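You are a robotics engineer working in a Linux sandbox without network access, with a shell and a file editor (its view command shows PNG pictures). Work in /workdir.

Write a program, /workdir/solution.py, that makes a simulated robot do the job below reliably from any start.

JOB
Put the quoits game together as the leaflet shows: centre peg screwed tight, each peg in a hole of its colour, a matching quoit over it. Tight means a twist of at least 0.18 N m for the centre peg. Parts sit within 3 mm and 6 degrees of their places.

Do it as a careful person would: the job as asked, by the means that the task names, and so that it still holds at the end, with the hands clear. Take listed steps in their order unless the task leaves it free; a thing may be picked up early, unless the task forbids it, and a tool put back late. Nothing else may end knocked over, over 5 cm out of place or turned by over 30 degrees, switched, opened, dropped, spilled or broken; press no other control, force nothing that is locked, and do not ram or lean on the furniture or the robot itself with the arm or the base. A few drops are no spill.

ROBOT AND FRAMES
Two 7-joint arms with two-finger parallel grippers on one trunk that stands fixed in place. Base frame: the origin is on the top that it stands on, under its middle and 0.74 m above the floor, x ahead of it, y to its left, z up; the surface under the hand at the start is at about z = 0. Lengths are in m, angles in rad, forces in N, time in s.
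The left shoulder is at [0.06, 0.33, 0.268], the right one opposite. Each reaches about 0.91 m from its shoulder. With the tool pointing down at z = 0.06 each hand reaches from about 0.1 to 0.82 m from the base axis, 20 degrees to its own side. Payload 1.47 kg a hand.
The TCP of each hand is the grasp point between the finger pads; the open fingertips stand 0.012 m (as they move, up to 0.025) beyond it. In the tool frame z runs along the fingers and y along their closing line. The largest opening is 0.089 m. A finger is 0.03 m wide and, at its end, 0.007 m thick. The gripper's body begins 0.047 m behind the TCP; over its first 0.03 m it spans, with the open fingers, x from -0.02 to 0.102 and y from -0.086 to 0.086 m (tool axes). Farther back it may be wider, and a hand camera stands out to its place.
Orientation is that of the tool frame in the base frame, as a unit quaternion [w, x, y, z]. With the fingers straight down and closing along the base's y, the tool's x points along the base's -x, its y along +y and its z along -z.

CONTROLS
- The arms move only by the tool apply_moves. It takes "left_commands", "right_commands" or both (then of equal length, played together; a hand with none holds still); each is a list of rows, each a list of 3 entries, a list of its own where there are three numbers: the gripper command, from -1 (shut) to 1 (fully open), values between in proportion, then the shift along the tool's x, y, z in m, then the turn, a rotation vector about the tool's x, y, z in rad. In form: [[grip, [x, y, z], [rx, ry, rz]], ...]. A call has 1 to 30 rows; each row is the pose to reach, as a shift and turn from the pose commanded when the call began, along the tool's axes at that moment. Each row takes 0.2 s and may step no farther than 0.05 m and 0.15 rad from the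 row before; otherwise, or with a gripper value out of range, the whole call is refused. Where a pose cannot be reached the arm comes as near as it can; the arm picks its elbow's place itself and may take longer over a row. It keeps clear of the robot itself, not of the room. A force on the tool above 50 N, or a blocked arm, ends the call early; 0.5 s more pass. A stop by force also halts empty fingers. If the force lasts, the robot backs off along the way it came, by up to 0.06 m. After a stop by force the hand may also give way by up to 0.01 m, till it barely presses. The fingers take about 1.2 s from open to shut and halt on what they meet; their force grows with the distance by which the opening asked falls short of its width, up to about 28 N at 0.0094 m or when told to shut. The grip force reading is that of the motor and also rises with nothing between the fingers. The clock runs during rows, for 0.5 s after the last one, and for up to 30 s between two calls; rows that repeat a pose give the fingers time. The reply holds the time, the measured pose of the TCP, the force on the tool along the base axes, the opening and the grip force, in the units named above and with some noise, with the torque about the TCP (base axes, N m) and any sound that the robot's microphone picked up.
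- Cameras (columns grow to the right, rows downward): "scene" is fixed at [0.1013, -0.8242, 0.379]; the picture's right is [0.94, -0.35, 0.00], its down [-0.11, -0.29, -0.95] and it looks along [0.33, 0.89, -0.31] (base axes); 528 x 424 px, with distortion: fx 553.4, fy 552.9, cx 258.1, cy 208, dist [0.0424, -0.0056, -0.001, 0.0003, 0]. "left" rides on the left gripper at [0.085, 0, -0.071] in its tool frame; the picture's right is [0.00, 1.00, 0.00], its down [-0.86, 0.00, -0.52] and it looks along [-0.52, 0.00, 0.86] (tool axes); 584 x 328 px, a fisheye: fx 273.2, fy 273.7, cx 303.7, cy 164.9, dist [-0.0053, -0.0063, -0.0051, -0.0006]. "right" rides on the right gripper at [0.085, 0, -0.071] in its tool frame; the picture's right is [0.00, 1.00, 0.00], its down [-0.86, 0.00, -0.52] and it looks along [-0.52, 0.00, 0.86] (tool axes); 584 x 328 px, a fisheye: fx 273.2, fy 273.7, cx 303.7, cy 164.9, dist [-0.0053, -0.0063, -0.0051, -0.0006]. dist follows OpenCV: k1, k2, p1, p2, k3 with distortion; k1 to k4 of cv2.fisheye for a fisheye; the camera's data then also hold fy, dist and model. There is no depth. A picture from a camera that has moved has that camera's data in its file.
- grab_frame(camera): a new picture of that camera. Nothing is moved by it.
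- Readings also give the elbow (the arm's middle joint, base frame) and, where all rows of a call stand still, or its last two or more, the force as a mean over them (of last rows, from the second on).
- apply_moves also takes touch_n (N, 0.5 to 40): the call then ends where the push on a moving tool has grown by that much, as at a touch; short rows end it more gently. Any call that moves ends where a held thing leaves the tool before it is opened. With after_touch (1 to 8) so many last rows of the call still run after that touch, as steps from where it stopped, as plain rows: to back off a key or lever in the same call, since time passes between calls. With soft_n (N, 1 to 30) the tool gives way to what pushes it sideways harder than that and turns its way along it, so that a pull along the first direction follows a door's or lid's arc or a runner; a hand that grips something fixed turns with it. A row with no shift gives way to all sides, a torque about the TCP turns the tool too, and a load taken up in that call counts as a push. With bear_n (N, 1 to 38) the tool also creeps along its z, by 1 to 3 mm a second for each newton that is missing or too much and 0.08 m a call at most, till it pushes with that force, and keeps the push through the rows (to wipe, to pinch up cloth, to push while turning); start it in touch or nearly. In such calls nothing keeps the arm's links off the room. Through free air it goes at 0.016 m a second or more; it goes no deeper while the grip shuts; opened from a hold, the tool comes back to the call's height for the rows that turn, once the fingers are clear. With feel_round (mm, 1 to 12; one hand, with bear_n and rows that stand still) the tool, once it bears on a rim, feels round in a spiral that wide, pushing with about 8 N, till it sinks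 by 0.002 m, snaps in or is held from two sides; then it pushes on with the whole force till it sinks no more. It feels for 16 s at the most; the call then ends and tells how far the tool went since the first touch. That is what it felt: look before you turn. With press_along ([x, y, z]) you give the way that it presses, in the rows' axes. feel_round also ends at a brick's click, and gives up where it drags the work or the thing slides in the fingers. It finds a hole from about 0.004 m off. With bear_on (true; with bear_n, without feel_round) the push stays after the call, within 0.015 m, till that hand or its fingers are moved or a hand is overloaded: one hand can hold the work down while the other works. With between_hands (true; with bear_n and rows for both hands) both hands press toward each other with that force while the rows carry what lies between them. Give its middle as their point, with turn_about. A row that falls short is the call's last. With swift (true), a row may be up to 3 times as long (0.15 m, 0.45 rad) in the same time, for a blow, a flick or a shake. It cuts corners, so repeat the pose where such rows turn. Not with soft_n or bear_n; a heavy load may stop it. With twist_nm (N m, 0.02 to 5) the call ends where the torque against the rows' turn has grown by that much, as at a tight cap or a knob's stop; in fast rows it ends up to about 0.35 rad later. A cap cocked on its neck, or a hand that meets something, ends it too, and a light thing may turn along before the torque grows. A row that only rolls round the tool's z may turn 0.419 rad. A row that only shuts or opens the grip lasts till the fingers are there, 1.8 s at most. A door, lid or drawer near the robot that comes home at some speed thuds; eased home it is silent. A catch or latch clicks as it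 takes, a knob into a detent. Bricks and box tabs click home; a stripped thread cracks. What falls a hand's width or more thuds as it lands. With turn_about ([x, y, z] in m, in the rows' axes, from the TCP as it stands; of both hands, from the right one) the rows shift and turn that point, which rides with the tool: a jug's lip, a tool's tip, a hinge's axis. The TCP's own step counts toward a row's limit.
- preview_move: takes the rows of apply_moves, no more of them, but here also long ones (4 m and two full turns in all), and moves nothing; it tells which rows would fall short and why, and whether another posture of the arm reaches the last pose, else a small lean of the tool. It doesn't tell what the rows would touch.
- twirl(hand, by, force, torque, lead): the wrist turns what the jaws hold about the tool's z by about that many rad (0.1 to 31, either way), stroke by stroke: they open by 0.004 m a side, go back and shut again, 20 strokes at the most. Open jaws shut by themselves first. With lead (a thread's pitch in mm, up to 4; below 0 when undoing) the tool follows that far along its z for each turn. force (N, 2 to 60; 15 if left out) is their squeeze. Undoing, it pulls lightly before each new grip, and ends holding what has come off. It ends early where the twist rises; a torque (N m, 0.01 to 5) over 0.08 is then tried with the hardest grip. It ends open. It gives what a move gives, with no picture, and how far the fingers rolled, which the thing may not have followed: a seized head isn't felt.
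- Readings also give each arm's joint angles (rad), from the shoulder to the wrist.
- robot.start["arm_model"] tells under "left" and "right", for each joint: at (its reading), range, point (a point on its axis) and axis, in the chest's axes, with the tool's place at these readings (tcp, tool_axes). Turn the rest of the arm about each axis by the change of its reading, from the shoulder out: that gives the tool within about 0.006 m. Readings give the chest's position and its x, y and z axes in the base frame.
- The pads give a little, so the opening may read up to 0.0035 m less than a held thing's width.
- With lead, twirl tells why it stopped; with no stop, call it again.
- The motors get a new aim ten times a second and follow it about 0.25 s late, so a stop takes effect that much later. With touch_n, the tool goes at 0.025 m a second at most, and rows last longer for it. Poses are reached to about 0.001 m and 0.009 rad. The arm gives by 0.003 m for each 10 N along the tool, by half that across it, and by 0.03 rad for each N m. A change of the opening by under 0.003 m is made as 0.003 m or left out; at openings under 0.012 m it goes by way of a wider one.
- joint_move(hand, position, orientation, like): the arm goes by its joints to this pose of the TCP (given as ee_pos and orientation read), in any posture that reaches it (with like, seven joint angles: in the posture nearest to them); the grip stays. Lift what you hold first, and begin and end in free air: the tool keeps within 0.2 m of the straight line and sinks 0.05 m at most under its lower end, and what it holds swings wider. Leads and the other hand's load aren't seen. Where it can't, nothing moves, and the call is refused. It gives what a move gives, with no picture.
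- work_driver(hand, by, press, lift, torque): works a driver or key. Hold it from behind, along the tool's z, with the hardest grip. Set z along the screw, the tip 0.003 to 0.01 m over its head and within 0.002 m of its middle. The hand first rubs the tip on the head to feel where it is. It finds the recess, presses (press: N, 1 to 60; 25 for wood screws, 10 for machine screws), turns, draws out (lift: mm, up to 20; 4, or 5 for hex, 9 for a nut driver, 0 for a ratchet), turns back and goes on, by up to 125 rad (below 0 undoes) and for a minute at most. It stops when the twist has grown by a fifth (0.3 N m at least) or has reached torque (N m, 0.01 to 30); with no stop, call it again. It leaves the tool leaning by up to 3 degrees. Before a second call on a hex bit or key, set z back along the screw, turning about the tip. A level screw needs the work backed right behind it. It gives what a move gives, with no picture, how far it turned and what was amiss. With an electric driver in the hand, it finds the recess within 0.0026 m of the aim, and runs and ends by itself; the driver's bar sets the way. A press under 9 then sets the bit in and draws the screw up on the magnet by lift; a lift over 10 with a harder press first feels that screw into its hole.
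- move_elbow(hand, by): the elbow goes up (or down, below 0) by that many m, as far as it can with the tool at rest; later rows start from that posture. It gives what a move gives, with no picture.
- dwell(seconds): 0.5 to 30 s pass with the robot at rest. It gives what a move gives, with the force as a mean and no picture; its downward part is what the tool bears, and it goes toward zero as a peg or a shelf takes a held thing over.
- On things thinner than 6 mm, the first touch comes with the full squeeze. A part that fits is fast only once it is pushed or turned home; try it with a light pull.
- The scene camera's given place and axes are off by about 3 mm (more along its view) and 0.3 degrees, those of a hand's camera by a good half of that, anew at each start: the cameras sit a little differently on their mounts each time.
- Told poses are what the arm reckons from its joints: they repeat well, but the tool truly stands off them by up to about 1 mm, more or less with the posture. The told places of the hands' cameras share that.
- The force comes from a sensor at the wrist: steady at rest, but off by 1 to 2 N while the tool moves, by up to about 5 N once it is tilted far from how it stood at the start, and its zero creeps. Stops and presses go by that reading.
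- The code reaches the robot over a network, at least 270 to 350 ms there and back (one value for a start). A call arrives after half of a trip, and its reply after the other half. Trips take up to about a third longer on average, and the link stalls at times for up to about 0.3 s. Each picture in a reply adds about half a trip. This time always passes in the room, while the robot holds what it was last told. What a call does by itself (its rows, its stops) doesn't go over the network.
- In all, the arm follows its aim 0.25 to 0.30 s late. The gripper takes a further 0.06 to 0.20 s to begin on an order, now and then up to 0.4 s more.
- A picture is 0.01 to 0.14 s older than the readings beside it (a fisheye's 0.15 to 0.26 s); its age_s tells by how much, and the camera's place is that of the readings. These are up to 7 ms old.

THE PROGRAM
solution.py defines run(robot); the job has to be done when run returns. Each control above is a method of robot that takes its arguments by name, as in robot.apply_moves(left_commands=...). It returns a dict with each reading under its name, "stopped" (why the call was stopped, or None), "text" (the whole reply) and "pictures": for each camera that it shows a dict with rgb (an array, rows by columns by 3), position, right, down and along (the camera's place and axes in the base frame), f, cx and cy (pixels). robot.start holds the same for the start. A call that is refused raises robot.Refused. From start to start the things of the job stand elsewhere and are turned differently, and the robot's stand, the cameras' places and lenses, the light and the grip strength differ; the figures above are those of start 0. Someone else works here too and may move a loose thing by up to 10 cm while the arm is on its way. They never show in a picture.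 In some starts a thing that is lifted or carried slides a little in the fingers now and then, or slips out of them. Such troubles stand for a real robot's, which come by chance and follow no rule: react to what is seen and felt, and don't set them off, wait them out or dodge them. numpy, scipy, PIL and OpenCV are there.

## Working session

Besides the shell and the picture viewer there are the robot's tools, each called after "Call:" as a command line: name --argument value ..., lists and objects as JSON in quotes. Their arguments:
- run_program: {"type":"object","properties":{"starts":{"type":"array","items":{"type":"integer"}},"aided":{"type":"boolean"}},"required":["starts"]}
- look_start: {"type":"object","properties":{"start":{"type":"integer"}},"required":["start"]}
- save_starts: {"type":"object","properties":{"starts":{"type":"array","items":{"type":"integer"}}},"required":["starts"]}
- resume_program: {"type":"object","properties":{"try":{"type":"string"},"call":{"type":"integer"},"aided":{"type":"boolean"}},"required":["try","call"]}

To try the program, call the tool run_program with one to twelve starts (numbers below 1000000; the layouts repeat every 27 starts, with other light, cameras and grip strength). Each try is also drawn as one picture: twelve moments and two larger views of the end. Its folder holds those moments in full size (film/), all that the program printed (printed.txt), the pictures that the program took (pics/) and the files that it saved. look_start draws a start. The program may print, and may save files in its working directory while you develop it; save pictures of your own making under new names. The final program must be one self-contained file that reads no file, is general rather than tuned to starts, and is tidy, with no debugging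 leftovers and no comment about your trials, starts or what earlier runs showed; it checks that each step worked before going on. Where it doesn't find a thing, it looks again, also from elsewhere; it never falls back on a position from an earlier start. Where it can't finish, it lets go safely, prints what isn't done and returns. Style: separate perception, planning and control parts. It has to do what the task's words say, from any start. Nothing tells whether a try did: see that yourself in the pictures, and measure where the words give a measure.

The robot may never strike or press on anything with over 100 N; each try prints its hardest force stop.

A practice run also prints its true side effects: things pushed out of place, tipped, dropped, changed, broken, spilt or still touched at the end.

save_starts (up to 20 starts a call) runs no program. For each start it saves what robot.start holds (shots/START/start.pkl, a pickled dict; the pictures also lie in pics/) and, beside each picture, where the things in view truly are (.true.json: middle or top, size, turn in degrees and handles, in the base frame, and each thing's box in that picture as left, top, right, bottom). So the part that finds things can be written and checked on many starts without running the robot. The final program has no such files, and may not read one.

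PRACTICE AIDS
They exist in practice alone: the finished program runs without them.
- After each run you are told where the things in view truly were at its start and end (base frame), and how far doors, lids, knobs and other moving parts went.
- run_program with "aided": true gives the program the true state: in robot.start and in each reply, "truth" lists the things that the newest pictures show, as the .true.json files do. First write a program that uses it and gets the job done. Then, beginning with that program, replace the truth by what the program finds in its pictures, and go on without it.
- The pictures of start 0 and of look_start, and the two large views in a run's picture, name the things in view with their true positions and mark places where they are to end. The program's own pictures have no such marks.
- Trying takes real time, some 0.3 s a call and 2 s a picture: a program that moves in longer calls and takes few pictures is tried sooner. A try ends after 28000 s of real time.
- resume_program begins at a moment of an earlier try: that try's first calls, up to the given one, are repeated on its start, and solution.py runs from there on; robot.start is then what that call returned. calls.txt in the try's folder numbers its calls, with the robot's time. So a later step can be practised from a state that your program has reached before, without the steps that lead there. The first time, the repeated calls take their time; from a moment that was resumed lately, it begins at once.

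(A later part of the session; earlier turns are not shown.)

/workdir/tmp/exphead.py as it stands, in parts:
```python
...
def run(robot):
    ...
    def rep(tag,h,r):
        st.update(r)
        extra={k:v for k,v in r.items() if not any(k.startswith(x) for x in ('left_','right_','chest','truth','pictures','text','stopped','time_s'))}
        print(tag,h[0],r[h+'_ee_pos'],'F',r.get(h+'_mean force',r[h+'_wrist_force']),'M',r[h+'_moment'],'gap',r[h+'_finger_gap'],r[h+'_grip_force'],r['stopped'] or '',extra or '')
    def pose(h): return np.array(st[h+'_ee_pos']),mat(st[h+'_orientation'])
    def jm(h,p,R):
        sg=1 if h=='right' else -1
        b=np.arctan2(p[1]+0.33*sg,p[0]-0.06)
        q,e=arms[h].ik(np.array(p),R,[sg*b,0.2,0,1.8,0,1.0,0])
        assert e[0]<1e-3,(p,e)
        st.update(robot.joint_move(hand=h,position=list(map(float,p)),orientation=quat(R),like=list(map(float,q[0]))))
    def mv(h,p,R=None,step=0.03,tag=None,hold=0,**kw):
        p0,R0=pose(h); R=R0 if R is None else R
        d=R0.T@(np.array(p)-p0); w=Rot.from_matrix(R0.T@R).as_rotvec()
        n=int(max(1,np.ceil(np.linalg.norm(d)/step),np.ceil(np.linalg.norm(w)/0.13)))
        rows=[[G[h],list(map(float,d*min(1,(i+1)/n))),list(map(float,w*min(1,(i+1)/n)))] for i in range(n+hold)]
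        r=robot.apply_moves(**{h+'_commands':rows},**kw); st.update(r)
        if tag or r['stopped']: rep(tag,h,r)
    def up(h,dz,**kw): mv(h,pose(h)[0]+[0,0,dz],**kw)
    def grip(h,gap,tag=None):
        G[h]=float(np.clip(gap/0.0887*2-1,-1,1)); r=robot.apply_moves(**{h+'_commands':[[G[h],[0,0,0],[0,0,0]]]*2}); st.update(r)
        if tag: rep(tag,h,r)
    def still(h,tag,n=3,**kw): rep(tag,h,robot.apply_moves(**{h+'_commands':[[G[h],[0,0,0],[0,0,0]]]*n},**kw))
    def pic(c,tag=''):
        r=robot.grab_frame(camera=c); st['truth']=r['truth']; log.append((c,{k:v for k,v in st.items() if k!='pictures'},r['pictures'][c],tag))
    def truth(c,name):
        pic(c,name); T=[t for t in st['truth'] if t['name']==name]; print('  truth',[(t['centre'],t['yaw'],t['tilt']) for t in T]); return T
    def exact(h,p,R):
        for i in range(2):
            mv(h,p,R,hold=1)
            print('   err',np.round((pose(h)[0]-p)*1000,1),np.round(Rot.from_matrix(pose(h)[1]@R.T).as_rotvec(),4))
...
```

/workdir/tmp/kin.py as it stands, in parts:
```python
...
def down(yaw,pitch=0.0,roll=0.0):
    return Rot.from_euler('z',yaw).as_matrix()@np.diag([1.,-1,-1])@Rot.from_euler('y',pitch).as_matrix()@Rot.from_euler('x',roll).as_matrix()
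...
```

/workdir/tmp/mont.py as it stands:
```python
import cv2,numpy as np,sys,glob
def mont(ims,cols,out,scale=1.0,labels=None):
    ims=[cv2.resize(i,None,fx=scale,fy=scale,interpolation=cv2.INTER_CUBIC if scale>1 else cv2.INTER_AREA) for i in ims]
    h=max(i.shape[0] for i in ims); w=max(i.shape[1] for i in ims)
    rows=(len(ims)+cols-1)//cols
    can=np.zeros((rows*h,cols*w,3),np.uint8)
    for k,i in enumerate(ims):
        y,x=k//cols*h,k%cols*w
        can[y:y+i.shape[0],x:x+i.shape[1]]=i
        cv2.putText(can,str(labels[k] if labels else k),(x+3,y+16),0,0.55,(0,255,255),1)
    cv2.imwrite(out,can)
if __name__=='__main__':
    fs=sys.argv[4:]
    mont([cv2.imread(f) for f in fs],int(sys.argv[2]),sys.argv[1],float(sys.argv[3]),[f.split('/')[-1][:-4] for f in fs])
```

```bash
cd /workdir; cat $(ls -d runs/* | tail -1)/printed.txt | sed -e "s/joints allow a turn about the tool's z of/allow/" | cut -c1-330
```

```text
[0.2001, -0.5501, 0.3001] [-0.001, 0.878, -0.478, 0.001] 131.4
[0.2001, -0.5501, 0.3001] [-0.001, 0.878, -0.478, 0.001] 132.5
[0.201, -0.5504, 0.3002] [-0.001, 0.879, -0.477, 0.001] 133.7
[0.2004, -0.5515, 0.3] [-0.001, 0.878, -0.478, 0.001] 134.8
[0.2004, -0.5514, 0.3] [-0.001, 0.878, -0.478, 0.001] 135.9
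[0.2004, -0.5514, 0.3] [-0.001, 0.878, -0.478, 0.001] 137.1
[0.2004, -0.5514, 0.3] [-0.001, 0.878, -0.478, 0.001] 138.2
[0.2004, -0.5514, 0.3] [-0.001, 0.878, -0.478, 0.001] 139.3
[0.2001, -0.5503, 0.3002] [-0.001, 0.878, -0.478, 0.001] 140.4
[0.1993, -0.5499, 0.3002] [-0.001, 0.878, -0.478, 0.001] 141.5
[0.1994, -0.549, 0.2999] [-0.001, 0.879, -0.477, 0.001] 142.6
[0.1982, -0.5486, 0.3] [-0.001, 0.878, -0.478, 0.001] 143.8
[0.1983, -0.5486, 0.3] [-0.001, 0.878, -0.478, 0.001] 145.6
[0.1983, -0.5486, 0.3] [-0.001, 0.878, -0.478, 0.001] 147.5
[0.1983, -0.5486, 0.3] [-0.001, 0.878, -0.478, 0.001] 149.4
bear l [0.3364, -0.1463, 0.1294] F [-1.04, 0.5, 6.43] M [0.23, -0.02, 0.01] gap 0.0243 27.4  {"left allow": [3.491, -2.967]}
  truth [([0.337, -0.147, 0.09], 56.0, 1)]
turn l [0.3358, -0.1458, 0.1219] F [-1.1, 2.4, 8.8] M [0.26, 0.04, 0.02] gap 0.0243 28.4  {"left allow": [1.396, -5.934]}
      t 154.6 j7 -2.108
  truth [([0.336, -0.146, 0.083], -87.0, 0)]
  truth [([0.336, -0.146, 0.01], -2.0, 0)]
back l [0.3353, -0.1444, 0.1161] F [-0.5, -0.2, 0.3] M [0.05, -0.08, -0.01] gap 0.0365 0.1  {"left allow": [5.934, -1.396]}
      t 161.1 j7 2.176
turn l [0.3349, -0.1457, 0.1151] F [-3.2, 3.7, 11.1] M [0.23, 0.04, 0.03] gap 0.0249 28.0  {"left allow": [1.396, -5.411]}
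      t 166.8 j7 -2.053
  truth [([0.336, -0.146, 0.082], 15.0, 0)]
  truth [([0.336, -0.146, 0.01], -2.0, 0)]
back l [0.3353, -0.1449, 0.1083] F [-0.5, -0.3, 0.1] M [0.07, -0.07, 0.0] gap 0.0355 0.0  {"left allow": [5.934, -1.396]}
      t 173.3 j7 2.194
turn l [0.3349, -0.1455, 0.1078] F [-2.7, 3.9, 11.4] M [0.23, 0.08, 0.02] gap 0.0243 27.5  {"left allow": [1.396, -5.411]}
      t 179.6 j7 -2.014
  truth [([0.336, -0.146, 0.081], 117.0, 0)]
  truth [([0.336, -0.146, 0.01], -2.0, 0)]
back l [0.3356, -0.1445, 0.1016] F [-0.5, -0.3, 0.2] M [0.06, -0.06, -0.01] gap 0.0365 0.1  {"left allow": [5.934, -1.396]}
      t 186.2 j7 2.215
turn l [0.3348, -0.1455, 0.1008] F [-3.2, 4.1, 11.1] M [0.24, 0.02, 0.02] gap 0.0249 27.7  {"left allow": [1.396, -5.411]}
      t 192.0 j7 -1.967
  truth [([0.336, -0.146, 0.08], -140.0, 0)]
  truth [([0.336, -0.146, 0.01], -2.0, 0)]
back l [0.3354, -0.1448, 0.0945] F [-0.7, -0.4, 0.1] M [0.07, -0.09, -0.01] gap 0.0365 0.1  {"left allow": [5.934, -1.396]}
      t 198.6 j7 2.236
turn l [0.3346, -0.1458, 0.0942] F [-3.4, 3.1, 11.0] M [0.27, -0.03, 0.03] gap 0.0249 27.4  {"left allow": [1.396, -5.411]}
      t 204.6 j7 -1.934
  truth [([0.336, -0.146, 0.08], -38.0, 0)]
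  truth [([0.336, -0.146, 0.01], -2.0, 0)]
back l [0.3364, -0.1453, 0.0914] F [-0.6, -0.4, 4.6] M [0.09, -0.09, -0.01] gap 0.0365 0.1  {"left allow": [5.934, -1.396]}
      t 211.2 j7 2.246
turn l [0.3356, -0.1455, 0.0904] F [-2.0, 3.9, 12.2] M [0.07, -0.16, 0.02] gap 0.0249 27.6  {"left allow": [1.396, -5.411]}
      t 217.1 j7 -1.902
  truth [([0.336, -0.146, 0.08], -53.0, 0)]
  truth [([0.336, -0.146, 0.01], -2.0, 0)]
back l [0.3364, -0.1465, 0.0914] F [-0.9, 0.4, 8.8] M [0.04, -0.09, -0.01] gap 0.0355 0.2  {"left allow": [5.934, -0.873]}
      t 223.5 j7 2.244
turn l [0.3364, -0.1462, 0.0905] F [-0.4, 1.5, 9.7] M [0.02, -0.31, 0.02] gap 0.0249 28.2  {"left allow": [1.396, -5.934]}
      t 230.6 j7 -1.899
  truth [([0.336, -0.147, 0.08], -56.0, 0)]
  truth [([0.336, -0.147, 0.01], -2.0, 0)]
back l [0.3362, -0.147, 0.0913] F [-1.7, 0.6, 9.9] M [0.05, -0.13, -0.02] gap 0.0365 0.1  {"left allow": [5.934, -0.873]}
      t 237.6 j7 2.25
turn l [0.3363, -0.1463, 0.0902] F [-0.5, 2.7, 12.2] M [0.16, -0.14, 0.02] gap 0.0249 28.1  {"left allow": [1.396, -5.934]}
      t 244.2 j7 -1.897
  truth [([0.336, -0.147, 0.079], -56.0, 0)]
  truth [([0.336, -0.147, 0.01], -2.0, 0)]
tighten l [0.3363, -0.1464, 0.0902] F [-1.9, 4.7, 15.8] M [0.2, -0.05, 0.03] gap 0.0249 28.0  {"left allow": [1.396, -5.934]}
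      t 247.2 j7 -1.99
tighten l [0.3363, -0.1464, 0.0902] F [-1.5, 3.4, 14.0] M [0.24, -0.18, 0.02] gap 0.0249 27.8  {"left allow": [1.222, -5.585]}
      t 249.2 j7 -2.077
tighten l [0.3363, -0.1465, 0.0902] F [-1.7, 4.3, 16.5] M [0.23, -0.11, 0.02] gap 0.0249 28.2  {"left allow": [1.047, -6.109]}
      t 251.1 j7 -2.168
tighten l [0.3363, -0.1465, 0.0902] F [-1.5, 4.4, 16.2] M [0.18, -0.07, 0.02] gap 0.0249 28.2  {"left allow": [1.047, -6.283]}
      t 253.1 j7 -2.265
tighten l [0.3362, -0.1466, 0.0901] F [-0.9, 3.6, 13.9] M [0.2, -0.1, 0.01] gap 0.0249 27.7  {"left allow": [0.873, -6.283]}
      t 255.0 j7 -2.351
tighten l [0.3362, -0.1466, 0.0901] F [-1.0, 0.8, 13.4] M [0.31, -0.09, 0.02] gap 0.0249 27.8  {"left allow": [0.873, -6.283]}
      t 256.9 j7 -2.443
  truth [([0.336, -0.147, 0.079], -90.0, 0)]
  truth [([0.336, -0.147, 0.01], -2.0, 0)]
```

```bash
cd /workdir
tail -1 runs/007_start0/calls.txt
cat > tmp/body.py <<'EOF'
    def turn(h,a,step,tag,**kw):
        n=int(np.ceil(abs(a)/step)); rep(tag,h,robot.apply_moves(**{h+'_commands':[[G[h],[0,0,0],[0,0,a*(i+1)/n]] for i in range(n)]},**kw)); print('      t',st['time_s'],'j7',st[h+'_joint angles'][6])
    try:
        G[l]=-1
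        S=np.array([0.3362,-0.1466,0.1175])
        for i in range(3):
            G[l]=-0.15; mv(l,pose(l)[0]+[0,0,0.006],hold=3); mv(l,S); mv(l,S); turn(l,-4.5 ,0.4,'back'); grip(l,0)
            turn(l,4.5,0.2,'turn',bear_n=12,twist_nm=0.12); s=st['stopped']; truth(l,'centre peg'); truth(l,'upper bar')
            if s: break
        for i in range(7):
            turn(l,0.05,0.025,'tighten',bear_n=15)
            if abs(st['left_moment'][2])>0.33: break
        still(l,'rest')
        truth(l,'centre peg'); T=truth(l,'upper bar')[0]
        G[l]=0; mv(l,pose(l)[0]+[0,0,0.006],hold=3); up(l,0.12)
        truth(l,'centre peg'); T=truth(l,'upper bar')[0]
        C=np.array(T['centre'][:2]+[0]); a=np.radians(T['yaw'])
        for k,(pp,ang,name) in enumerate([([0.265,0.276],0,'blue peg'),([0.254,0.325],np.pi/2,'red peg')]):
            R=down(np.radians(13)); p=np.array(pp+[0.090])
            jm(l,[0.3,0.1,0.25],R); jm(l,p+0.07*Z,R); grip(l,0.04); pic(l,'peg hover'); mv(l,p,R); pic(l,'peg around'); grip(l,0,'grip peg'); up(l,0.004,step=0.001,tag='pull'); up(l,0.02,step=0.004,tag='pull',hold=2); up(l,0.1); truth(l,'peg holder'); truth(l,name)
            H=C+0.1084*np.array([np.cos(a+ang),np.sin(a+ang),0])
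            R=down(a+ang*0); p=H+0.103*Z
            jm(l,p+0.12*Z,R); exact(l,p+0.006*Z,R); truth(l,name)
            up(l,-0.026,step=0.002,touch_n=3,tag='peg touch'); truth(l,name)
            if pose(l)[0][2]>0.1: still(l,'feel',bear_n=8,feel_round=3); truth(l,name)
            up(l,-0.02,step=0.002,touch_n=10,tag='push'); truth(l,name)
            still(l,'bear',n=8,bear_n=20); truth(l,name)
            up(l,0.006,tag='unload'); grip(l,0.04); up(l,0.13); truth(l,name); truth(l,'upper bar')
        jm(l,[0.3,0.1,0.3],down(0)); jm(l,[0.4,0.4,0.3],down(0))
    finally:
        pickle.dump(log,open('log.pkl','wb'))
EOF
sed -i "s/'chest','truth'/'chest','left joints','right joints','truth'/; s/r\['stopped'\] or '',extra/(r['stopped'] or '')[:90],extra/" tmp/exphead.py
cat tmp/kin.py tmp/exphead.py tmp/body.py > solution.py
```

```text
133 257.8 s grab_frame
```

Call:
resume_program --try "runs/007_start0" --call 131 --aided true

```text
start 0: the program ran to its end; ended at 395 s after 80 calls; force stops 0; side effects: none; picture: runs/008_start0/film.png
truly, at the start (base frame, m): lower bar middle [0.346, 0.04, 0.016], turned -93.0 degrees; upper bar middle [0.403, 0.347, 0.01], turned 69.0 degrees; blue peg middle [0.232, 0.422, 0.055], turned -77.0 degrees; blue quoit middle [0.226, -0.275, 0.007], turned -162.0 degrees; red peg middle [0.243, 0.373, 0.055], turned -77.0 degrees; red quoit middle [0.17, -0.075, 0.007], turned -144.0 degrees; red peg middle [0.254, 0.325, 0.055], turned -77.0 degrees; red quoit middle [0.455, -0.017, 0.007], turned -57.0 degrees; blue peg middle [0.265, 0.276, 0.055], turned -77.0 degrees; blue quoit middle [0.428, -0.267, 0.007], turned -28.0 degrees; centre peg middle [0.265, 0.09, 0.014], turned 81.0 degrees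; leaflet middle [0.643, 0.04, 0.133], turned -89.0 degrees; peg holder middle [0.248, 0.349, 0.011], turned -77.0 degrees
truly, at the end (base frame, m): lower bar middle [0.335, -0.154, 0.016], turned -89.0 degrees; upper bar middle [0.335, -0.154, 0.01], turned 1.0 degrees; blue peg middle [0.232, 0.422, 0.055], turned -77.0 degrees; blue quoit middle [0.226, -0.275, 0.007], turned -162.0 degrees; red peg middle [0.243, 0.373, 0.055], turned -77.0 degrees; red quoit middle [0.17, -0.075, 0.007], turned -144.0 degrees; red peg middle [0.377, -0.074, 0.022], turned 70.0 degrees; red quoit middle [0.455, -0.017, 0.007], turned -57.0 degrees; blue peg middle [0.443, -0.153, 0.053], turned -88.0 degrees; blue quoit middle [0.428, -0.267, 0.007], turned -28.0 degrees; centre peg middle [0.335, -0.154, 0.079], turned 13.0 degrees; peg holder middle [0.248, 0.349, 0.011], turned -77.0 degrees
ked; the  
  truth [([0.232, 0.422, 0.055], -77.0, 0), ([0.446, -0.154, 0.053], -92.0, 0)]
push l [0.4463, -0.1541, 0.0876] F [-0.1, -0.2, 0.5] M [0.08, 0.02, 0.0] gap 0.0181 27.7 stopped in row 5 (left hand): the force on the tool changed by as much as was asked; the c 
  truth [([0.232, 0.422, 0.055], -77.0, 0), ([0.446, -0.154, 0.053], -92.0, 1)]
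bear l [0.4489, -0.1565, 0.087] F [-3.75, 4.06, 16.35] M [0.41, 0.15, 0.0] gap 0.0181 28.1  
  truth [([0.232, 0.422, 0.055], -77.0, 0), ([0.448, -0.157, 0.053], -92.0, 2)]
unload l [0.4487, -0.1562, 0.087] F [-0.5, 0.4, 10.1] M [0.19, -0.09, -0.01] gap 0.0181 27.7  
  truth [([0.232, 0.422, 0.055], -77.0, 0), ([0.447, -0.156, 0.053], -92.0, 0)]
  truth [([0.339, -0.151, 0.01], -3.0, 0)]
grip peg l [0.2542, 0.3252, 0.0902] F [-0.11, -0.81, 0.17] M [0.15, -0.03, -0.01] gap 0.0181 28.3  
pull l [0.2539, 0.3252, 0.0939] F [0.1, -0.4, -0.3] M [0.08, 0.0, -0.01] gap 0.0181 27.8  
pull l [0.2542, 0.3251, 0.1134] F [0.02, -0.53, -0.34] M [0.14, 0.01, -0.01] gap 0.0181 27.9  
  truth [([0.248, 0.349, 0.011], -77.0, 0)]
  truth [([0.243, 0.373, 0.055], -77.0, 0), ([0.253, 0.325, 0.179], -77.0, 0)]
   err [-0.4  0.1 -0.4] [-0.0039  0.0041 -0.0031]
   err [-0.3  0.1  0.6] [ 0.004   0.0019 -0.0031]
  truth [([0.243, 0.373, 0.055], -77.0, 0), ([0.341, -0.042, 0.075], -92.0, 0)]
peg touch l [0.3417, -0.042, 0.1026] F [-0.4, -0.4, 0.4] M [0.1, -0.06, -0.01] gap 0.0181 27.8 stopped in row 6 (left hand): the force on the tool changed by as much as was asked; the c 
  truth [([0.243, 0.373, 0.055], -77.0, 0), ([0.341, -0.042, 0.068], -92.0, 0)]
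feel l [0.3442, -0.0425, 0.1005] F [0.22, -1.48, 7.69] M [0.09, 0.14, 0.01] gap 0.0181 27.8  {'the left tool went since the first touch': [0.0017, 0.0001, -0.0022]}
  truth [([0.243, 0.373, 0.055], -77.0, 0), ([0.342, -0.043, 0.067], -89.0, 9)]
push l [0.3474, -0.0432, 0.0988] F [0.4, -0.6, -0.4] M [0.1, 0.06, -0.01] gap 0.0181 27.8 stopped in row 6 (left hand): the force on the tool changed by as much as was asked; the c 
  truth [([0.243, 0.373, 0.055], -77.0, 0), ([0.345, -0.044, 0.067], -89.0, 13)]
bear l [0.3551, -0.0446, 0.0948] F [3.86, 3.79, 15.04] M [0.43, -0.07, -0.09] gap 0.0181 27.5  
  truth [([0.243, 0.373, 0.055], -77.0, 0), ([0.351, -0.045, 0.064], -91.0, 21)]
unload l [0.3508, -0.0453, 0.0945] F [2.6, -1.3, 7.9] M [0.06, -0.01, 0.0] gap 0.0181 28.1  
  truth [([0.243, 0.373, 0.055], -77.0, 0), ([0.377, -0.074, 0.022], 70.0, 109)]
  truth [([0.335, -0.154, 0.01], 1.0, 0)]
```

```bash
cd /workdir; head -c 4500 $(ls -d runs/* | tail -1)/printed.txt | cut -c1-250
```

```text
back l [0.3355, -0.1476, 0.1181] F [-0.4, -0.2, 0.3] M [0.05, -0.04, -0.01] gap 0.0376 0.1  
      t 264.2 j7 1.716
turn l [0.3377, -0.1488, 0.117] F [-0.7, -0.2, 0.6] M [0.12, -0.14, -0.09] gap 0.0243 27.7 stopped in row 23 (left hand): the torque grew by the amount asked; the commanded pose is  
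      t 271.9 j7 -2.44
  truth [([0.337, -0.149, 0.079], 15.0, 0)]
  truth [([0.337, -0.148, 0.01], -1.0, 0)]
tighten l [0.3381, -0.1508, 0.1167] F [-2.8, 4.3, 17.4] M [0.27, 0.02, 0.17] gap 0.0243 28.6  
      t 274.3 j7 -2.471
tighten l [0.3382, -0.1509, 0.1165] F [-2.4, 1.6, 13.1] M [0.16, -0.01, 0.26] gap 0.0243 27.6  
      t 275.7 j7 -2.515
tighten l [0.3383, -0.151, 0.1162] F [-2.8, 2.4, 14.9] M [0.14, 0.06, 0.26] gap 0.0249 27.9  
      t 277.0 j7 -2.559
tighten l [0.3382, -0.1513, 0.1161] F [-3.3, 2.0, 15.0] M [0.18, 0.0, 0.27] gap 0.0249 27.9  
      t 278.3 j7 -2.604
tighten l [0.3383, -0.1515, 0.1158] F [-1.1, -0.1, 13.0] M [0.13, -0.04, 0.27] gap 0.0249 27.8  
      t 279.6 j7 -2.646
tighten l [0.3384, -0.1515, 0.1152] F [-1.2, 1.4, 14.2] M [0.16, -0.02, 0.2] gap 0.0249 27.6  
      t 280.9 j7 -2.69
tighten l [0.3385, -0.1517, 0.1148] F [-1.3, 0.8, 14.0] M [0.18, -0.06, 0.19] gap 0.0249 27.9  
      t 282.3 j7 -2.74
rest l [0.3385, -0.1517, 0.1148] F [-1.13, 1.0, 13.96] M [0.12, -0.05, 0.17] gap 0.0249 28.0  
  truth [([0.338, -0.15, 0.079], 10.0, 0)]
  truth [([0.338, -0.15, 0.01], -2.0, 0)]
  truth [([0.338, -0.15, 0.079], 10.0, 0)]
  truth [([0.338, -0.15, 0.01], -2.0, 0)]
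grip peg l [0.2647, 0.276, 0.0903] F [-0.08, -0.62, 0.12] M [0.16, -0.02, 0.0] gap 0.0181 28.1  
pull l [0.2655, 0.2758, 0.0947] F [-0.2, -0.8, -0.2] M [0.14, -0.03, -0.01] gap 0.0181 28.6  
pull l [0.2651, 0.276, 0.114] F [-0.48, -0.48, -0.16] M [0.09, -0.03, -0.01] gap 0.0181 28.1  
  truth [([0.248, 0.349, 0.011], -77.0, 0)]
  truth [([0.232, 0.422, 0.055], -77.0, 0), ([0.265, 0.275, 0.179], -77.0, 0)]
   err [-0.1 -0.4  0.1] [-0.0021 -0.006   0.0009]
   err [ 0.2 -0.3 -0.1] [0.0021 0.004  0.0009]
  truth [([0.232, 0.422, 0.055], -77.0, 0), ([0.446, -0.154, 0.074], -92.0, 0)]
peg touch l [0.4462, -0.1539, 0.0876] F [-0.3, -0.6, 0.7] M [0.09, -0.05, 0.0] gap 0.0181 27.7 stopped in row 13 (left hand): the force on the tool changed by as much as was asked; the  
  truth [([0.232, 0.422, 0.055], -77.0, 0), ([0.446, -0.154, 0.053], -92.0, 0)]
push l [0.4463, -0.1541, 0.0876] F [-0.1, -0.2, 0.5] M [0.08, 0.02, 0.0] gap 0.0181 27.7 stopped in row 5 (left hand): the force on the tool changed by as much as was asked; the c 
  truth [([0.232, 0.422, 0.055], -77.0, 0), ([0.446, -0.154, 0.053], -92.0, 1)]
bear l [0.4489, -0.1565, 0.087] F [-3.75, 4.06, 16.35] M [0.41, 0.15, 0.0] gap 0.0181 28.1  
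  truth [([0.232, 0.422, 0.055], -77.0, 0), ([0.448, -0.157, 0.053], -92.0, 2)]
unload l [0.4487, -0.1562, 0.087] F [-0.5, 0.4, 10.1] M [0.19, -0.09, -0.01] gap 0.0181 27.7  
  truth [([0.232, 0.422, 0.055], -77.0, 0), ([0.447, -0.156, 0.053], -92.0, 0)]
  truth [([0.339, -0.151, 0.01], -3.0, 0)]
grip peg l [0.2542, 0.3252, 0.0902] F [-0.11, -0.81, 0.17] M [0.15, -0.03, -0.01] gap 0.0181 28.3  
pull l [0.2539, 0.3252, 0.0939] F [0.1, -0.4, -0.3] M [0.08, 0.0, -0.01] gap 0.0181 27.8  
pull l [0.2542, 0.3251, 0.1134] F [0.02, -0.53, -0.34] M [0.14, 0.01, -0.01] gap 0.0181 27.9  
  truth [([0.248, 0.349, 0.011], -77.0, 0)]
  truth [([0.243, 0.373, 0.055], -77.0, 0), ([0.253, 0.325, 0.179], -77.0, 0)]
   err [-0.4  0.1 -0.4] [-0.0039  0.0041 -0.0031]
   err [-0.3  0.1  0.6] [ 0.004   0.0019 -0.0031]
  truth [([0.243, 0.373, 0.055], -77.0, 0), ([0.341, -0.042, 0.075], -92.0, 0)]
peg touch l [0.3417, -0.042, 0.1026] F [-0.4, -0.4, 0.4] M [0.1, -0.06, -0.01] gap 0.0181 27.8 stopped in row 6 (left hand): the force on the tool changed by as much as was asked; the c 
  truth [([0.243, 0.373, 0.055], -77.0, 0), ([0.341, -0.042, 0.068], -92.0, 0)]
feel l [0.3442, -0.0425, 0.1005] F [0.22, -1.48, 7.69] M [0.09, 0.14, 0.01] gap 0.0181 27.8  {'the left tool went since the first touch': [0.0017, 0.0001, -0.0022]}
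  truth [([0.243, 0.373, 0.055], -77.0, 0), ([0.342, -0.043, 0.067], -89.0, 9)]
push l [0.3474, -0.0432, 0.0988] F [0.4, -0.6, -0.4] M [0.1, 0.06, -0.01] gap 0.0181 27.8 stopped in row 6 (left hand): the force on the tool changed by as much as was asked; the c 
  truth [([0.243, 0.373, 0.055], -77.0, 0), ([0.345, -0.044, 0.067], -89.0, 13)]
bear l [0.3551, -0.0446, 0.0948] F [3.86, 3.79, 15.04] M [0.43, -0.07, -0.09] gap 0.0181 27.5  
  truth [([0.243, 0.373, 0.0
```

```bash
cd /workdir
tail -1 runs/008_start0/calls.txt
cat > tmp/body.py <<'EOF'
    try:
        H=np.array([0.443,-0.153,0])
        def quoit(near):
            T=truth(r,'blue quoit'); return min((np.array(t['centre']) for t in T),key=lambda c:np.linalg.norm(c[:2]-near[:2]))
        jm(r,[0.35,-0.35,0.25],down(0)); jm(r,[0.40,-0.12,0.2],down(np.pi/2)); pic(r,'lying'); mv(r,[0.42,-0.04,0.13],down(np.radians(70)),hold=2); pic(r,'lying')
        up(r,0.12)
        for k,(c,tilt) in enumerate([(np.array([0.428,-0.267,0]),0),(np.array([0.226,-0.275,0]),45)]):
            t=np.radians(tilt)
            def tool(c,yaw,z):
                R=down(yaw,t); w=c+0.0355*R[:,1]
                corner=np.array([-0.016,0,0.025]); contact=np.array([-0.016+0.0085*np.sin(t)/0.707 if tilt else 0,0,0.0195])
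                p=w-R@contact; p[2]=z-(R@corner)[2]
                return p,R
            p,R=tool(c,0 if k==0 else np.radians(90),0.0015)
            jm(r,p+0.15*Z,R); grip(r,0.04); mv(r,p+0.05*Z,R); pic(r,'quoit hover'); mv(r,p+0.004*Z,R); up(r,-0.008,step=0.002,touch_n=2,tag='table'); mv(r,pose(r)[0]+0.001*Z,tag='rel'); grip(r,0,'grip quoit'); up(r,0.15,tag='lift'); quoit(c)
            p,R=tool(H,0 if k==0 else np.radians(180),0.0215 if k==0 else 0.036)
            jm(r,p+0.13*Z,R); mv(r,p+0.09*Z,R); q=quoit(H); p[:2]+=(H-q)[:2]
            mv(r,p+0.05*Z,R); quoit(H); up(r,-0.055,step=0.003,touch_n=2,tag='down'); quoit(H); pic('scene')
            mv(r,pose(r)[0]+(0.004 if k==0 else 0)*Z); grip(r,0.028); quoit(H); up(r,0.14); quoit(H); truth(r,'blue peg')
    finally:
        pickle.dump(log,open('log.pkl','wb'))
EOF
cat tmp/kin.py tmp/exphead.py tmp/body.py > solution.py
```

```text
211 394.9 s joint_move
```

Call:
resume_program --try "runs/008_start0" --call 211 --aided true

```text
start 0: the program ran to its end; ended at 479 s after 54 calls; force stops 0; side effects: none; picture: runs/009_start0/film.png
truly, at the start (base frame, m): lower bar middle [0.346, 0.04, 0.016], turned -93.0 degrees; upper bar middle [0.403, 0.347, 0.01], turned 69.0 degrees; blue peg middle [0.232, 0.422, 0.055], turned -77.0 degrees; blue quoit middle [0.226, -0.275, 0.007], turned -162.0 degrees; red peg middle [0.243, 0.373, 0.055], turned -77.0 degrees; red quoit middle [0.17, -0.075, 0.007], turned -144.0 degrees; red peg middle [0.254, 0.325, 0.055], turned -77.0 degrees; red quoit middle [0.455, -0.017, 0.007], turned -57.0 degrees; blue peg middle [0.265, 0.276, 0.055], turned -77.0 degrees; blue quoit middle [0.428, -0.267, 0.007], turned -28.0 degrees;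 centre peg middle [0.265, 0.09, 0.014], turned 81.0 degrees; leaflet middle [0.643, 0.04, 0.133], turned -89.0 degrees; peg holder middle [0.248, 0.349, 0.011], turned -77.0 degrees
truly, at the end (base frame, m): lower bar middle [0.354, -0.153, 0.016], turned -87.0 degrees; upper bar middle [0.354, -0.153, 0.01], turned 3.0 degrees; blue peg middle [0.232, 0.422, 0.055], turned -77.0 degrees; blue quoit middle [0.445, -0.158, 0.041], turned -66.0 degrees; red peg middle [0.243, 0.373, 0.055], turned -77.0 degrees; red quoit middle [0.17, -0.075, 0.007], turned -144.0 degrees; red peg middle [0.403, -0.035, 0.009], turned 41.0 degrees; red quoit middle [0.455, -0.017, 0.007], turned -57.0 degrees; blue peg middle [0.403, -0.077, 0.02], turned 85.0 degrees; blue quoit middle [0.444, -0.154, 0.027], turned -28.0 degrees; centre peg middle [0.354, -0.153, 0.079], turned 15.0 degrees; leaflet middle [0.643, 0.04, 0.133], turned -89.0 degrees; peg holder middle [0.248, 0.349, 0.011], turned -77.0 degrees
table r [0.4279, -0.3026, 0.0243] F [0.0, 0.4, 0.6] M [-0.07, 0.05, 0.0] gap 0.0401 0.1 stopped in row 5 (right hand): the force on the tool changed by as much as was asked; the  
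rel r [0.4279, -0.3026, 0.0252] F [0.1, 0.7, 0.3] M [-0.1, 0.02, -0.01] gap 0.0401 0.0  
grip quoit r [0.428, -0.3026, 0.0254] F [0.38, 0.74, 0.75] M [-0.05, 0.01, 0.0] gap 0.0163 27.6  
lift r [0.4281, -0.3027, 0.1752] F [0.0, 0.3, -0.2] M [-0.07, 0.0, -0.01] gap 0.0163 27.7  
  truth [([0.225, -0.275, 0.007], -162.0, 0), ([0.428, -0.269, 0.157], -28.0, 0)]
  truth [([0.225, -0.275, 0.007], -162.0, 0), ([0.442, -0.155, 0.119], -27.0, 0)]
  truth [([0.225, -0.275, 0.007], -162.0, 0), ([0.444, -0.153, 0.078], -28.0, 0)]
down r [0.4447, -0.1863, 0.0452] F [0.2, -0.1, 0.8] M [-0.01, 0.08, -0.01] gap 0.0163 27.9 stopped in row 19 (right hand): the force on the tool changed by as much as was asked; the 
  truth [([0.225, -0.275, 0.007], -162.0, 0), ([0.444, -0.153, 0.027], -28.0, 1)]
  truth [([0.225, -0.275, 0.007], -162.0, 0), ([0.444, -0.154, 0.027], -27.0, 0)]
  truth [([0.225, -0.275, 0.007], -162.0, 0), ([0.444, -0.154, 0.027], -27.0, 0)]
  truth [([0.232, 0.422, 0.055], -77.0, 0), ([0.297, -0.247, 0.009], 148.0, 90)]
table r [0.2624, -0.2842, 0.0276] F [-0.9, 0.1, 1.2] M [-0.04, -0.09, -0.09] gap 0.0401 0.0 stopped in row 4 (right hand): the force on the tool changed by as much as was asked; the  
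rel r [0.2623, -0.2843, 0.0287] F [-0.6, 0.2, -0.4] M [0.01, -0.07, -0.09] gap 0.0401 0.0  
grip quoit r [0.2623, -0.2847, 0.029] F [-0.4, -0.5, 1.63] M [-0.01, -0.05, -0.06] gap 0.0249 27.8  
lift r [0.2622, -0.2841, 0.1783] F [-0.4, 0.5, -0.7] M [-0.02, -0.07, -0.09] gap 0.0249 27.7  
  truth [([0.223, -0.278, 0.157], -156.0, 1), ([0.444, -0.153, 0.027], -28.0, 0)]
  truth [([0.445, -0.159, 0.134], -66.0, 1), ([0.444, -0.153, 0.027], -28.0, 0)]
  truth [([0.445, -0.158, 0.093], -66.0, 1), ([0.444, -0.153, 0.027], -28.0, 0)]
down r [0.4504, -0.1175, 0.0629] F [-0.4, 0.8, -0.1] M [-0.07, -0.01, 0.04] gap 0.0249 28.0 stopped in row 19 (right hand): the force on the tool changed by as much as was asked; the 
  truth [([0.445, -0.158, 0.042], -66.0, 2), ([0.444, -0.153, 0.027], -28.0, 0)]
  truth [([0.445, -0.158, 0.041], -66.0, 0), ([0.444, -0.154, 0.027], -28.0, 0)]
  truth [([0.445, -0.158, 0.041], -66.0, 0), ([0.444, -0.154, 0.027], -28.0, 0)]
  truth [([0.232, 0.422, 0.055], -77.0, 0), ([0.403, -0.077, 0.02], 85.0, 72)]
```

```bash
cd /workdir; head -c 1200 $(ls -d runs/* | tail -1)/printed.txt | cut -c1-250; python3 -c "
import pickle,sys;sys.path.insert(0,'tmp')
from mont import *
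log=pickle.load(open('runs/009_start0/log.pkl','rb'))
print([(i,l[3]) for i,l in enumerate(log)])
l2=pickle.load(open('runs/008_start0/log.pkl','rb'))
print([(i,l[3]) for i,l in enumerate(l2)])
ids=[0,1,2,3,6,9,11,12,15]
mont([log[i][2]['rgb'][...,::-1].copy() for i in ids if i<len(log)]+[l2[i][2]['rgb'][...,::-1].copy() for i in (6,10,19)],3,'tmp/a.jpg',1.0,ids+[106,110,119])
"
```

```text
table r [0.4279, -0.3026, 0.0243] F [0.0, 0.4, 0.6] M [-0.07, 0.05, 0.0] gap 0.0401 0.1 stopped in row 5 (right hand): the force on the tool changed by as much as was asked; the  
rel r [0.4279, -0.3026, 0.0252] F [0.1, 0.7, 0.3] M [-0.1, 0.02, -0.01] gap 0.0401 0.0  
grip quoit r [0.428, -0.3026, 0.0254] F [0.38, 0.74, 0.75] M [-0.05, 0.01, 0.0] gap 0.0163 27.6  
lift r [0.4281, -0.3027, 0.1752] F [0.0, 0.3, -0.2] M [-0.07, 0.0, -0.01] gap 0.0163 27.7  
  truth [([0.225, -0.275, 0.007], -162.0, 0), ([0.428, -0.269, 0.157], -28.0, 0)]
  truth [([0.225, -0.275, 0.007], -162.0, 0), ([0.442, -0.155, 0.119], -27.0, 0)]
  truth [([0.225, -0.275, 0.007], -162.0, 0), ([0.444, -0.153, 0.078], -28.0, 0)]
down r [0.4447, -0.1863, 0.0452] F [0.2, -0.1, 0.8] M [-0.01, 0.08, -0.01] gap 0.0163 27.9 stopped in row 19 (right hand): the force on the tool changed by as much as was asked; the 
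  truth [([0.225, -0.275, 0.007], -162.0, 0), ([0.444, -0.153, 0.027], -28.0, 1)]
  truth [([0.225, -0.275, 0.007], -162.0, 0), ([0.444, -0.154, 0.027], -27.0, 0)]
  truth [([0.225, -0.275, 0.007], -162.0, 0), ([0.444, -0.154, 0.027], -27.0, 0)]
  truth [([0.232, 0.422, 0.055], -77.0, 0), ([0.297, -0.247, 0.009
[(0, 'lying'), (1, 'lying'), (2, 'quoit hover'), (3, 'blue quoit'), (4, 'blue quoit'), (5, 'blue quoit'), (6, 'blue quoit'), (7, ''), (8, 'blue quoit'), (9, 'blue quoit'), (10, 'blue peg'), (11, 'quoit hover'), (12, 'blue quoit'), (13, 'blue quoit'), (14, 'blue quoit'), (15, 'blue quoit'), (16, ''), (17, 'blue quoit'), (18, 'blue quoit'), (19, 'blue peg')]
[(0, 'centre peg'), (1, 'upper bar'), (2, 'centre peg'), (3, 'upper bar'), (4, 'centre peg'), (5, 'upper bar'), (6, 'peg hover'), (7, 'peg around'), (8, 'peg holder'), (9, 'blue peg'), (10, 'blue peg'), (11, 'blue peg'), (12, 'blue peg'), (13, 'blue peg'), (14, 'blue peg'), (15, 'upper bar'), (16, 'peg hover'), (17, 'peg around'), (18, 'peg holder'), (19, 'red peg'), (20, 'red peg'), (21, 'red peg'), (22, 'red peg'), (23, 'red peg'), (24, 'red peg'), (25, 'red peg'), (26, 'upper bar')]
```

View /workdir/tmp/a.jpg

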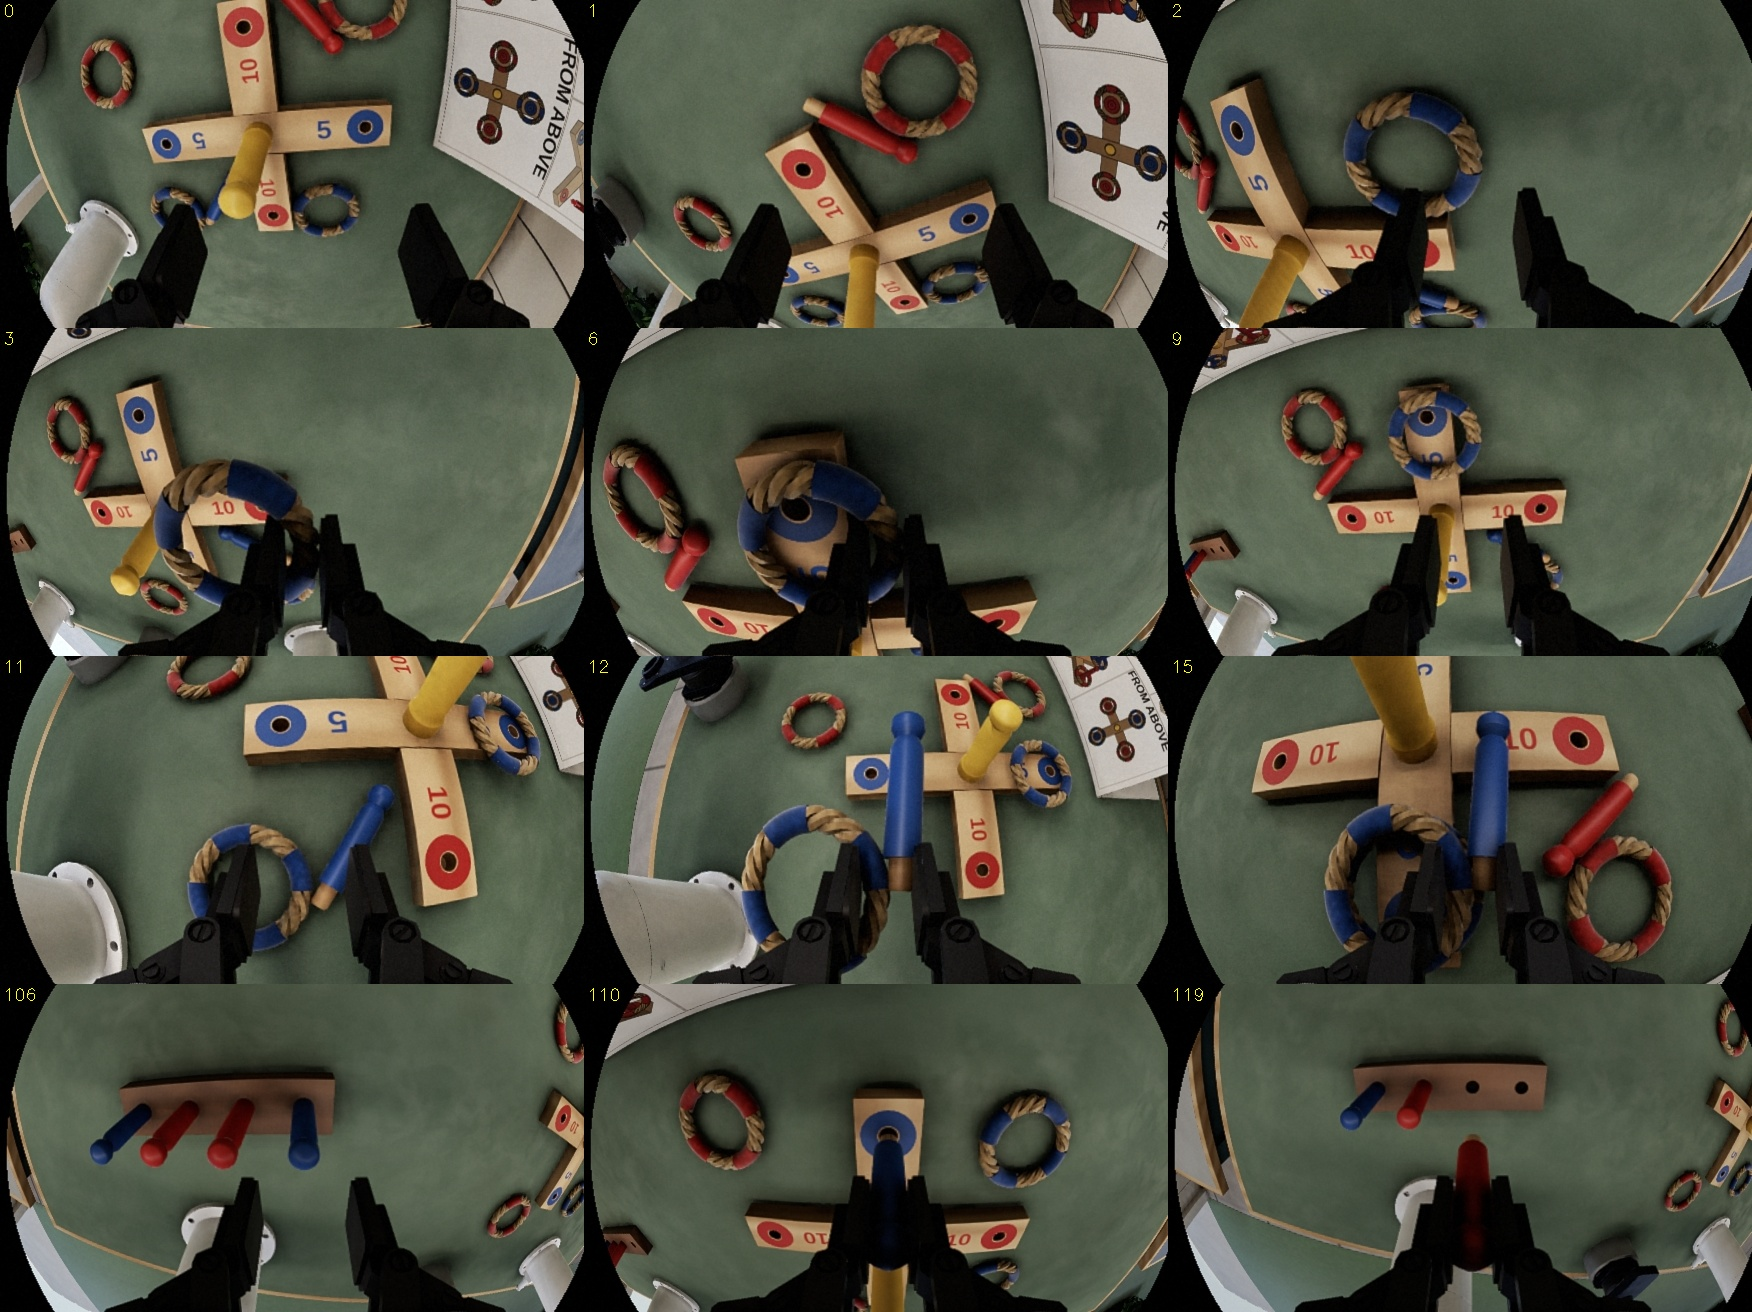

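```bash
cd /workdir; ls runs/009_start0/film; sed -n 209,216p runs/009_start0/calls.txt; python3 -c "
import pickle,sys,glob;sys.path.insert(0,'tmp')
from mont import *
log=pickle.load(open('runs/009_start0/log.pkl','rb'))
for i in (0,1): print(log[i][1]['time_s'],[(t['name'],t['centre'],t['tilt']) for t in log[i][1]['truth'] if 'peg' in t['name'] or 'bar' in t['name']])
fs=sorted(glob.glob('runs/009_start0/film/*'))
mont([cv2.imread(f) for f in fs[:6]]+[cv2.imread(f) for f in sorted(glob.glob('runs/009_start0/pics/*scene.png'))[:2]],4,'tmp/a.jpg',0.8,[f[-12:] for f in fs[:6]]+['s0','s1'])
"; ls runs/009_start0/pics | head
```

```text
00_255s.png
01_272s.png
02_287s.png
03_322s.png
04_340s.png
05_360s.png
06_380s.png
07_401s.png
08_422s.png
09_457s.png
10_472s.png
11_479s.png
209 389.9 s grab_frame
210 391.8 s joint_move
211 394.0 s joint_move
212 396.2 s joint_move
213 398.6 s joint_move
214 398.9 s grab_frame
215 401.2 s apply_moves
216 401.6 s grab_frame
398.6 [('lower bar', [0.355, -0.154, 0.016], 0), ('upper bar', [0.354, -0.154, 0.01], 0), ('blue peg', [0.232, 0.422, 0.055], 0), ('red peg', [0.243, 0.373, 0.055], 0), ('red peg', [0.402, -0.036, 0.009], 90), ('blue peg', [0.297, -0.247, 0.009], 90), ('centre peg', [0.355, -0.154, 0.079], 0), ('peg holder', [0.248, 0.349, 0.011], 0)]
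401.2 [('lower bar', [0.355, -0.154, 0.016], 0), ('upper bar', [0.354, -0.154, 0.01], 0), ('blue peg', [0.232, 0.422, 0.055], 0), ('red peg', [0.243, 0.373, 0.055], 0), ('red peg', [0.402, -0.036, 0.009], 90), ('blue peg', [0.297, -0.247, 0.009], 90), ('centre peg', [0.355, -0.154, 0.079], 0), ('peg holder', [0.248, 0.349, 0.011], 0)]
254_right.json
254_right.png
257_right.json
257_right.png
262_right.json
262_right.png
268_right.json
268_right.png
272_right.json
272_right.png
```

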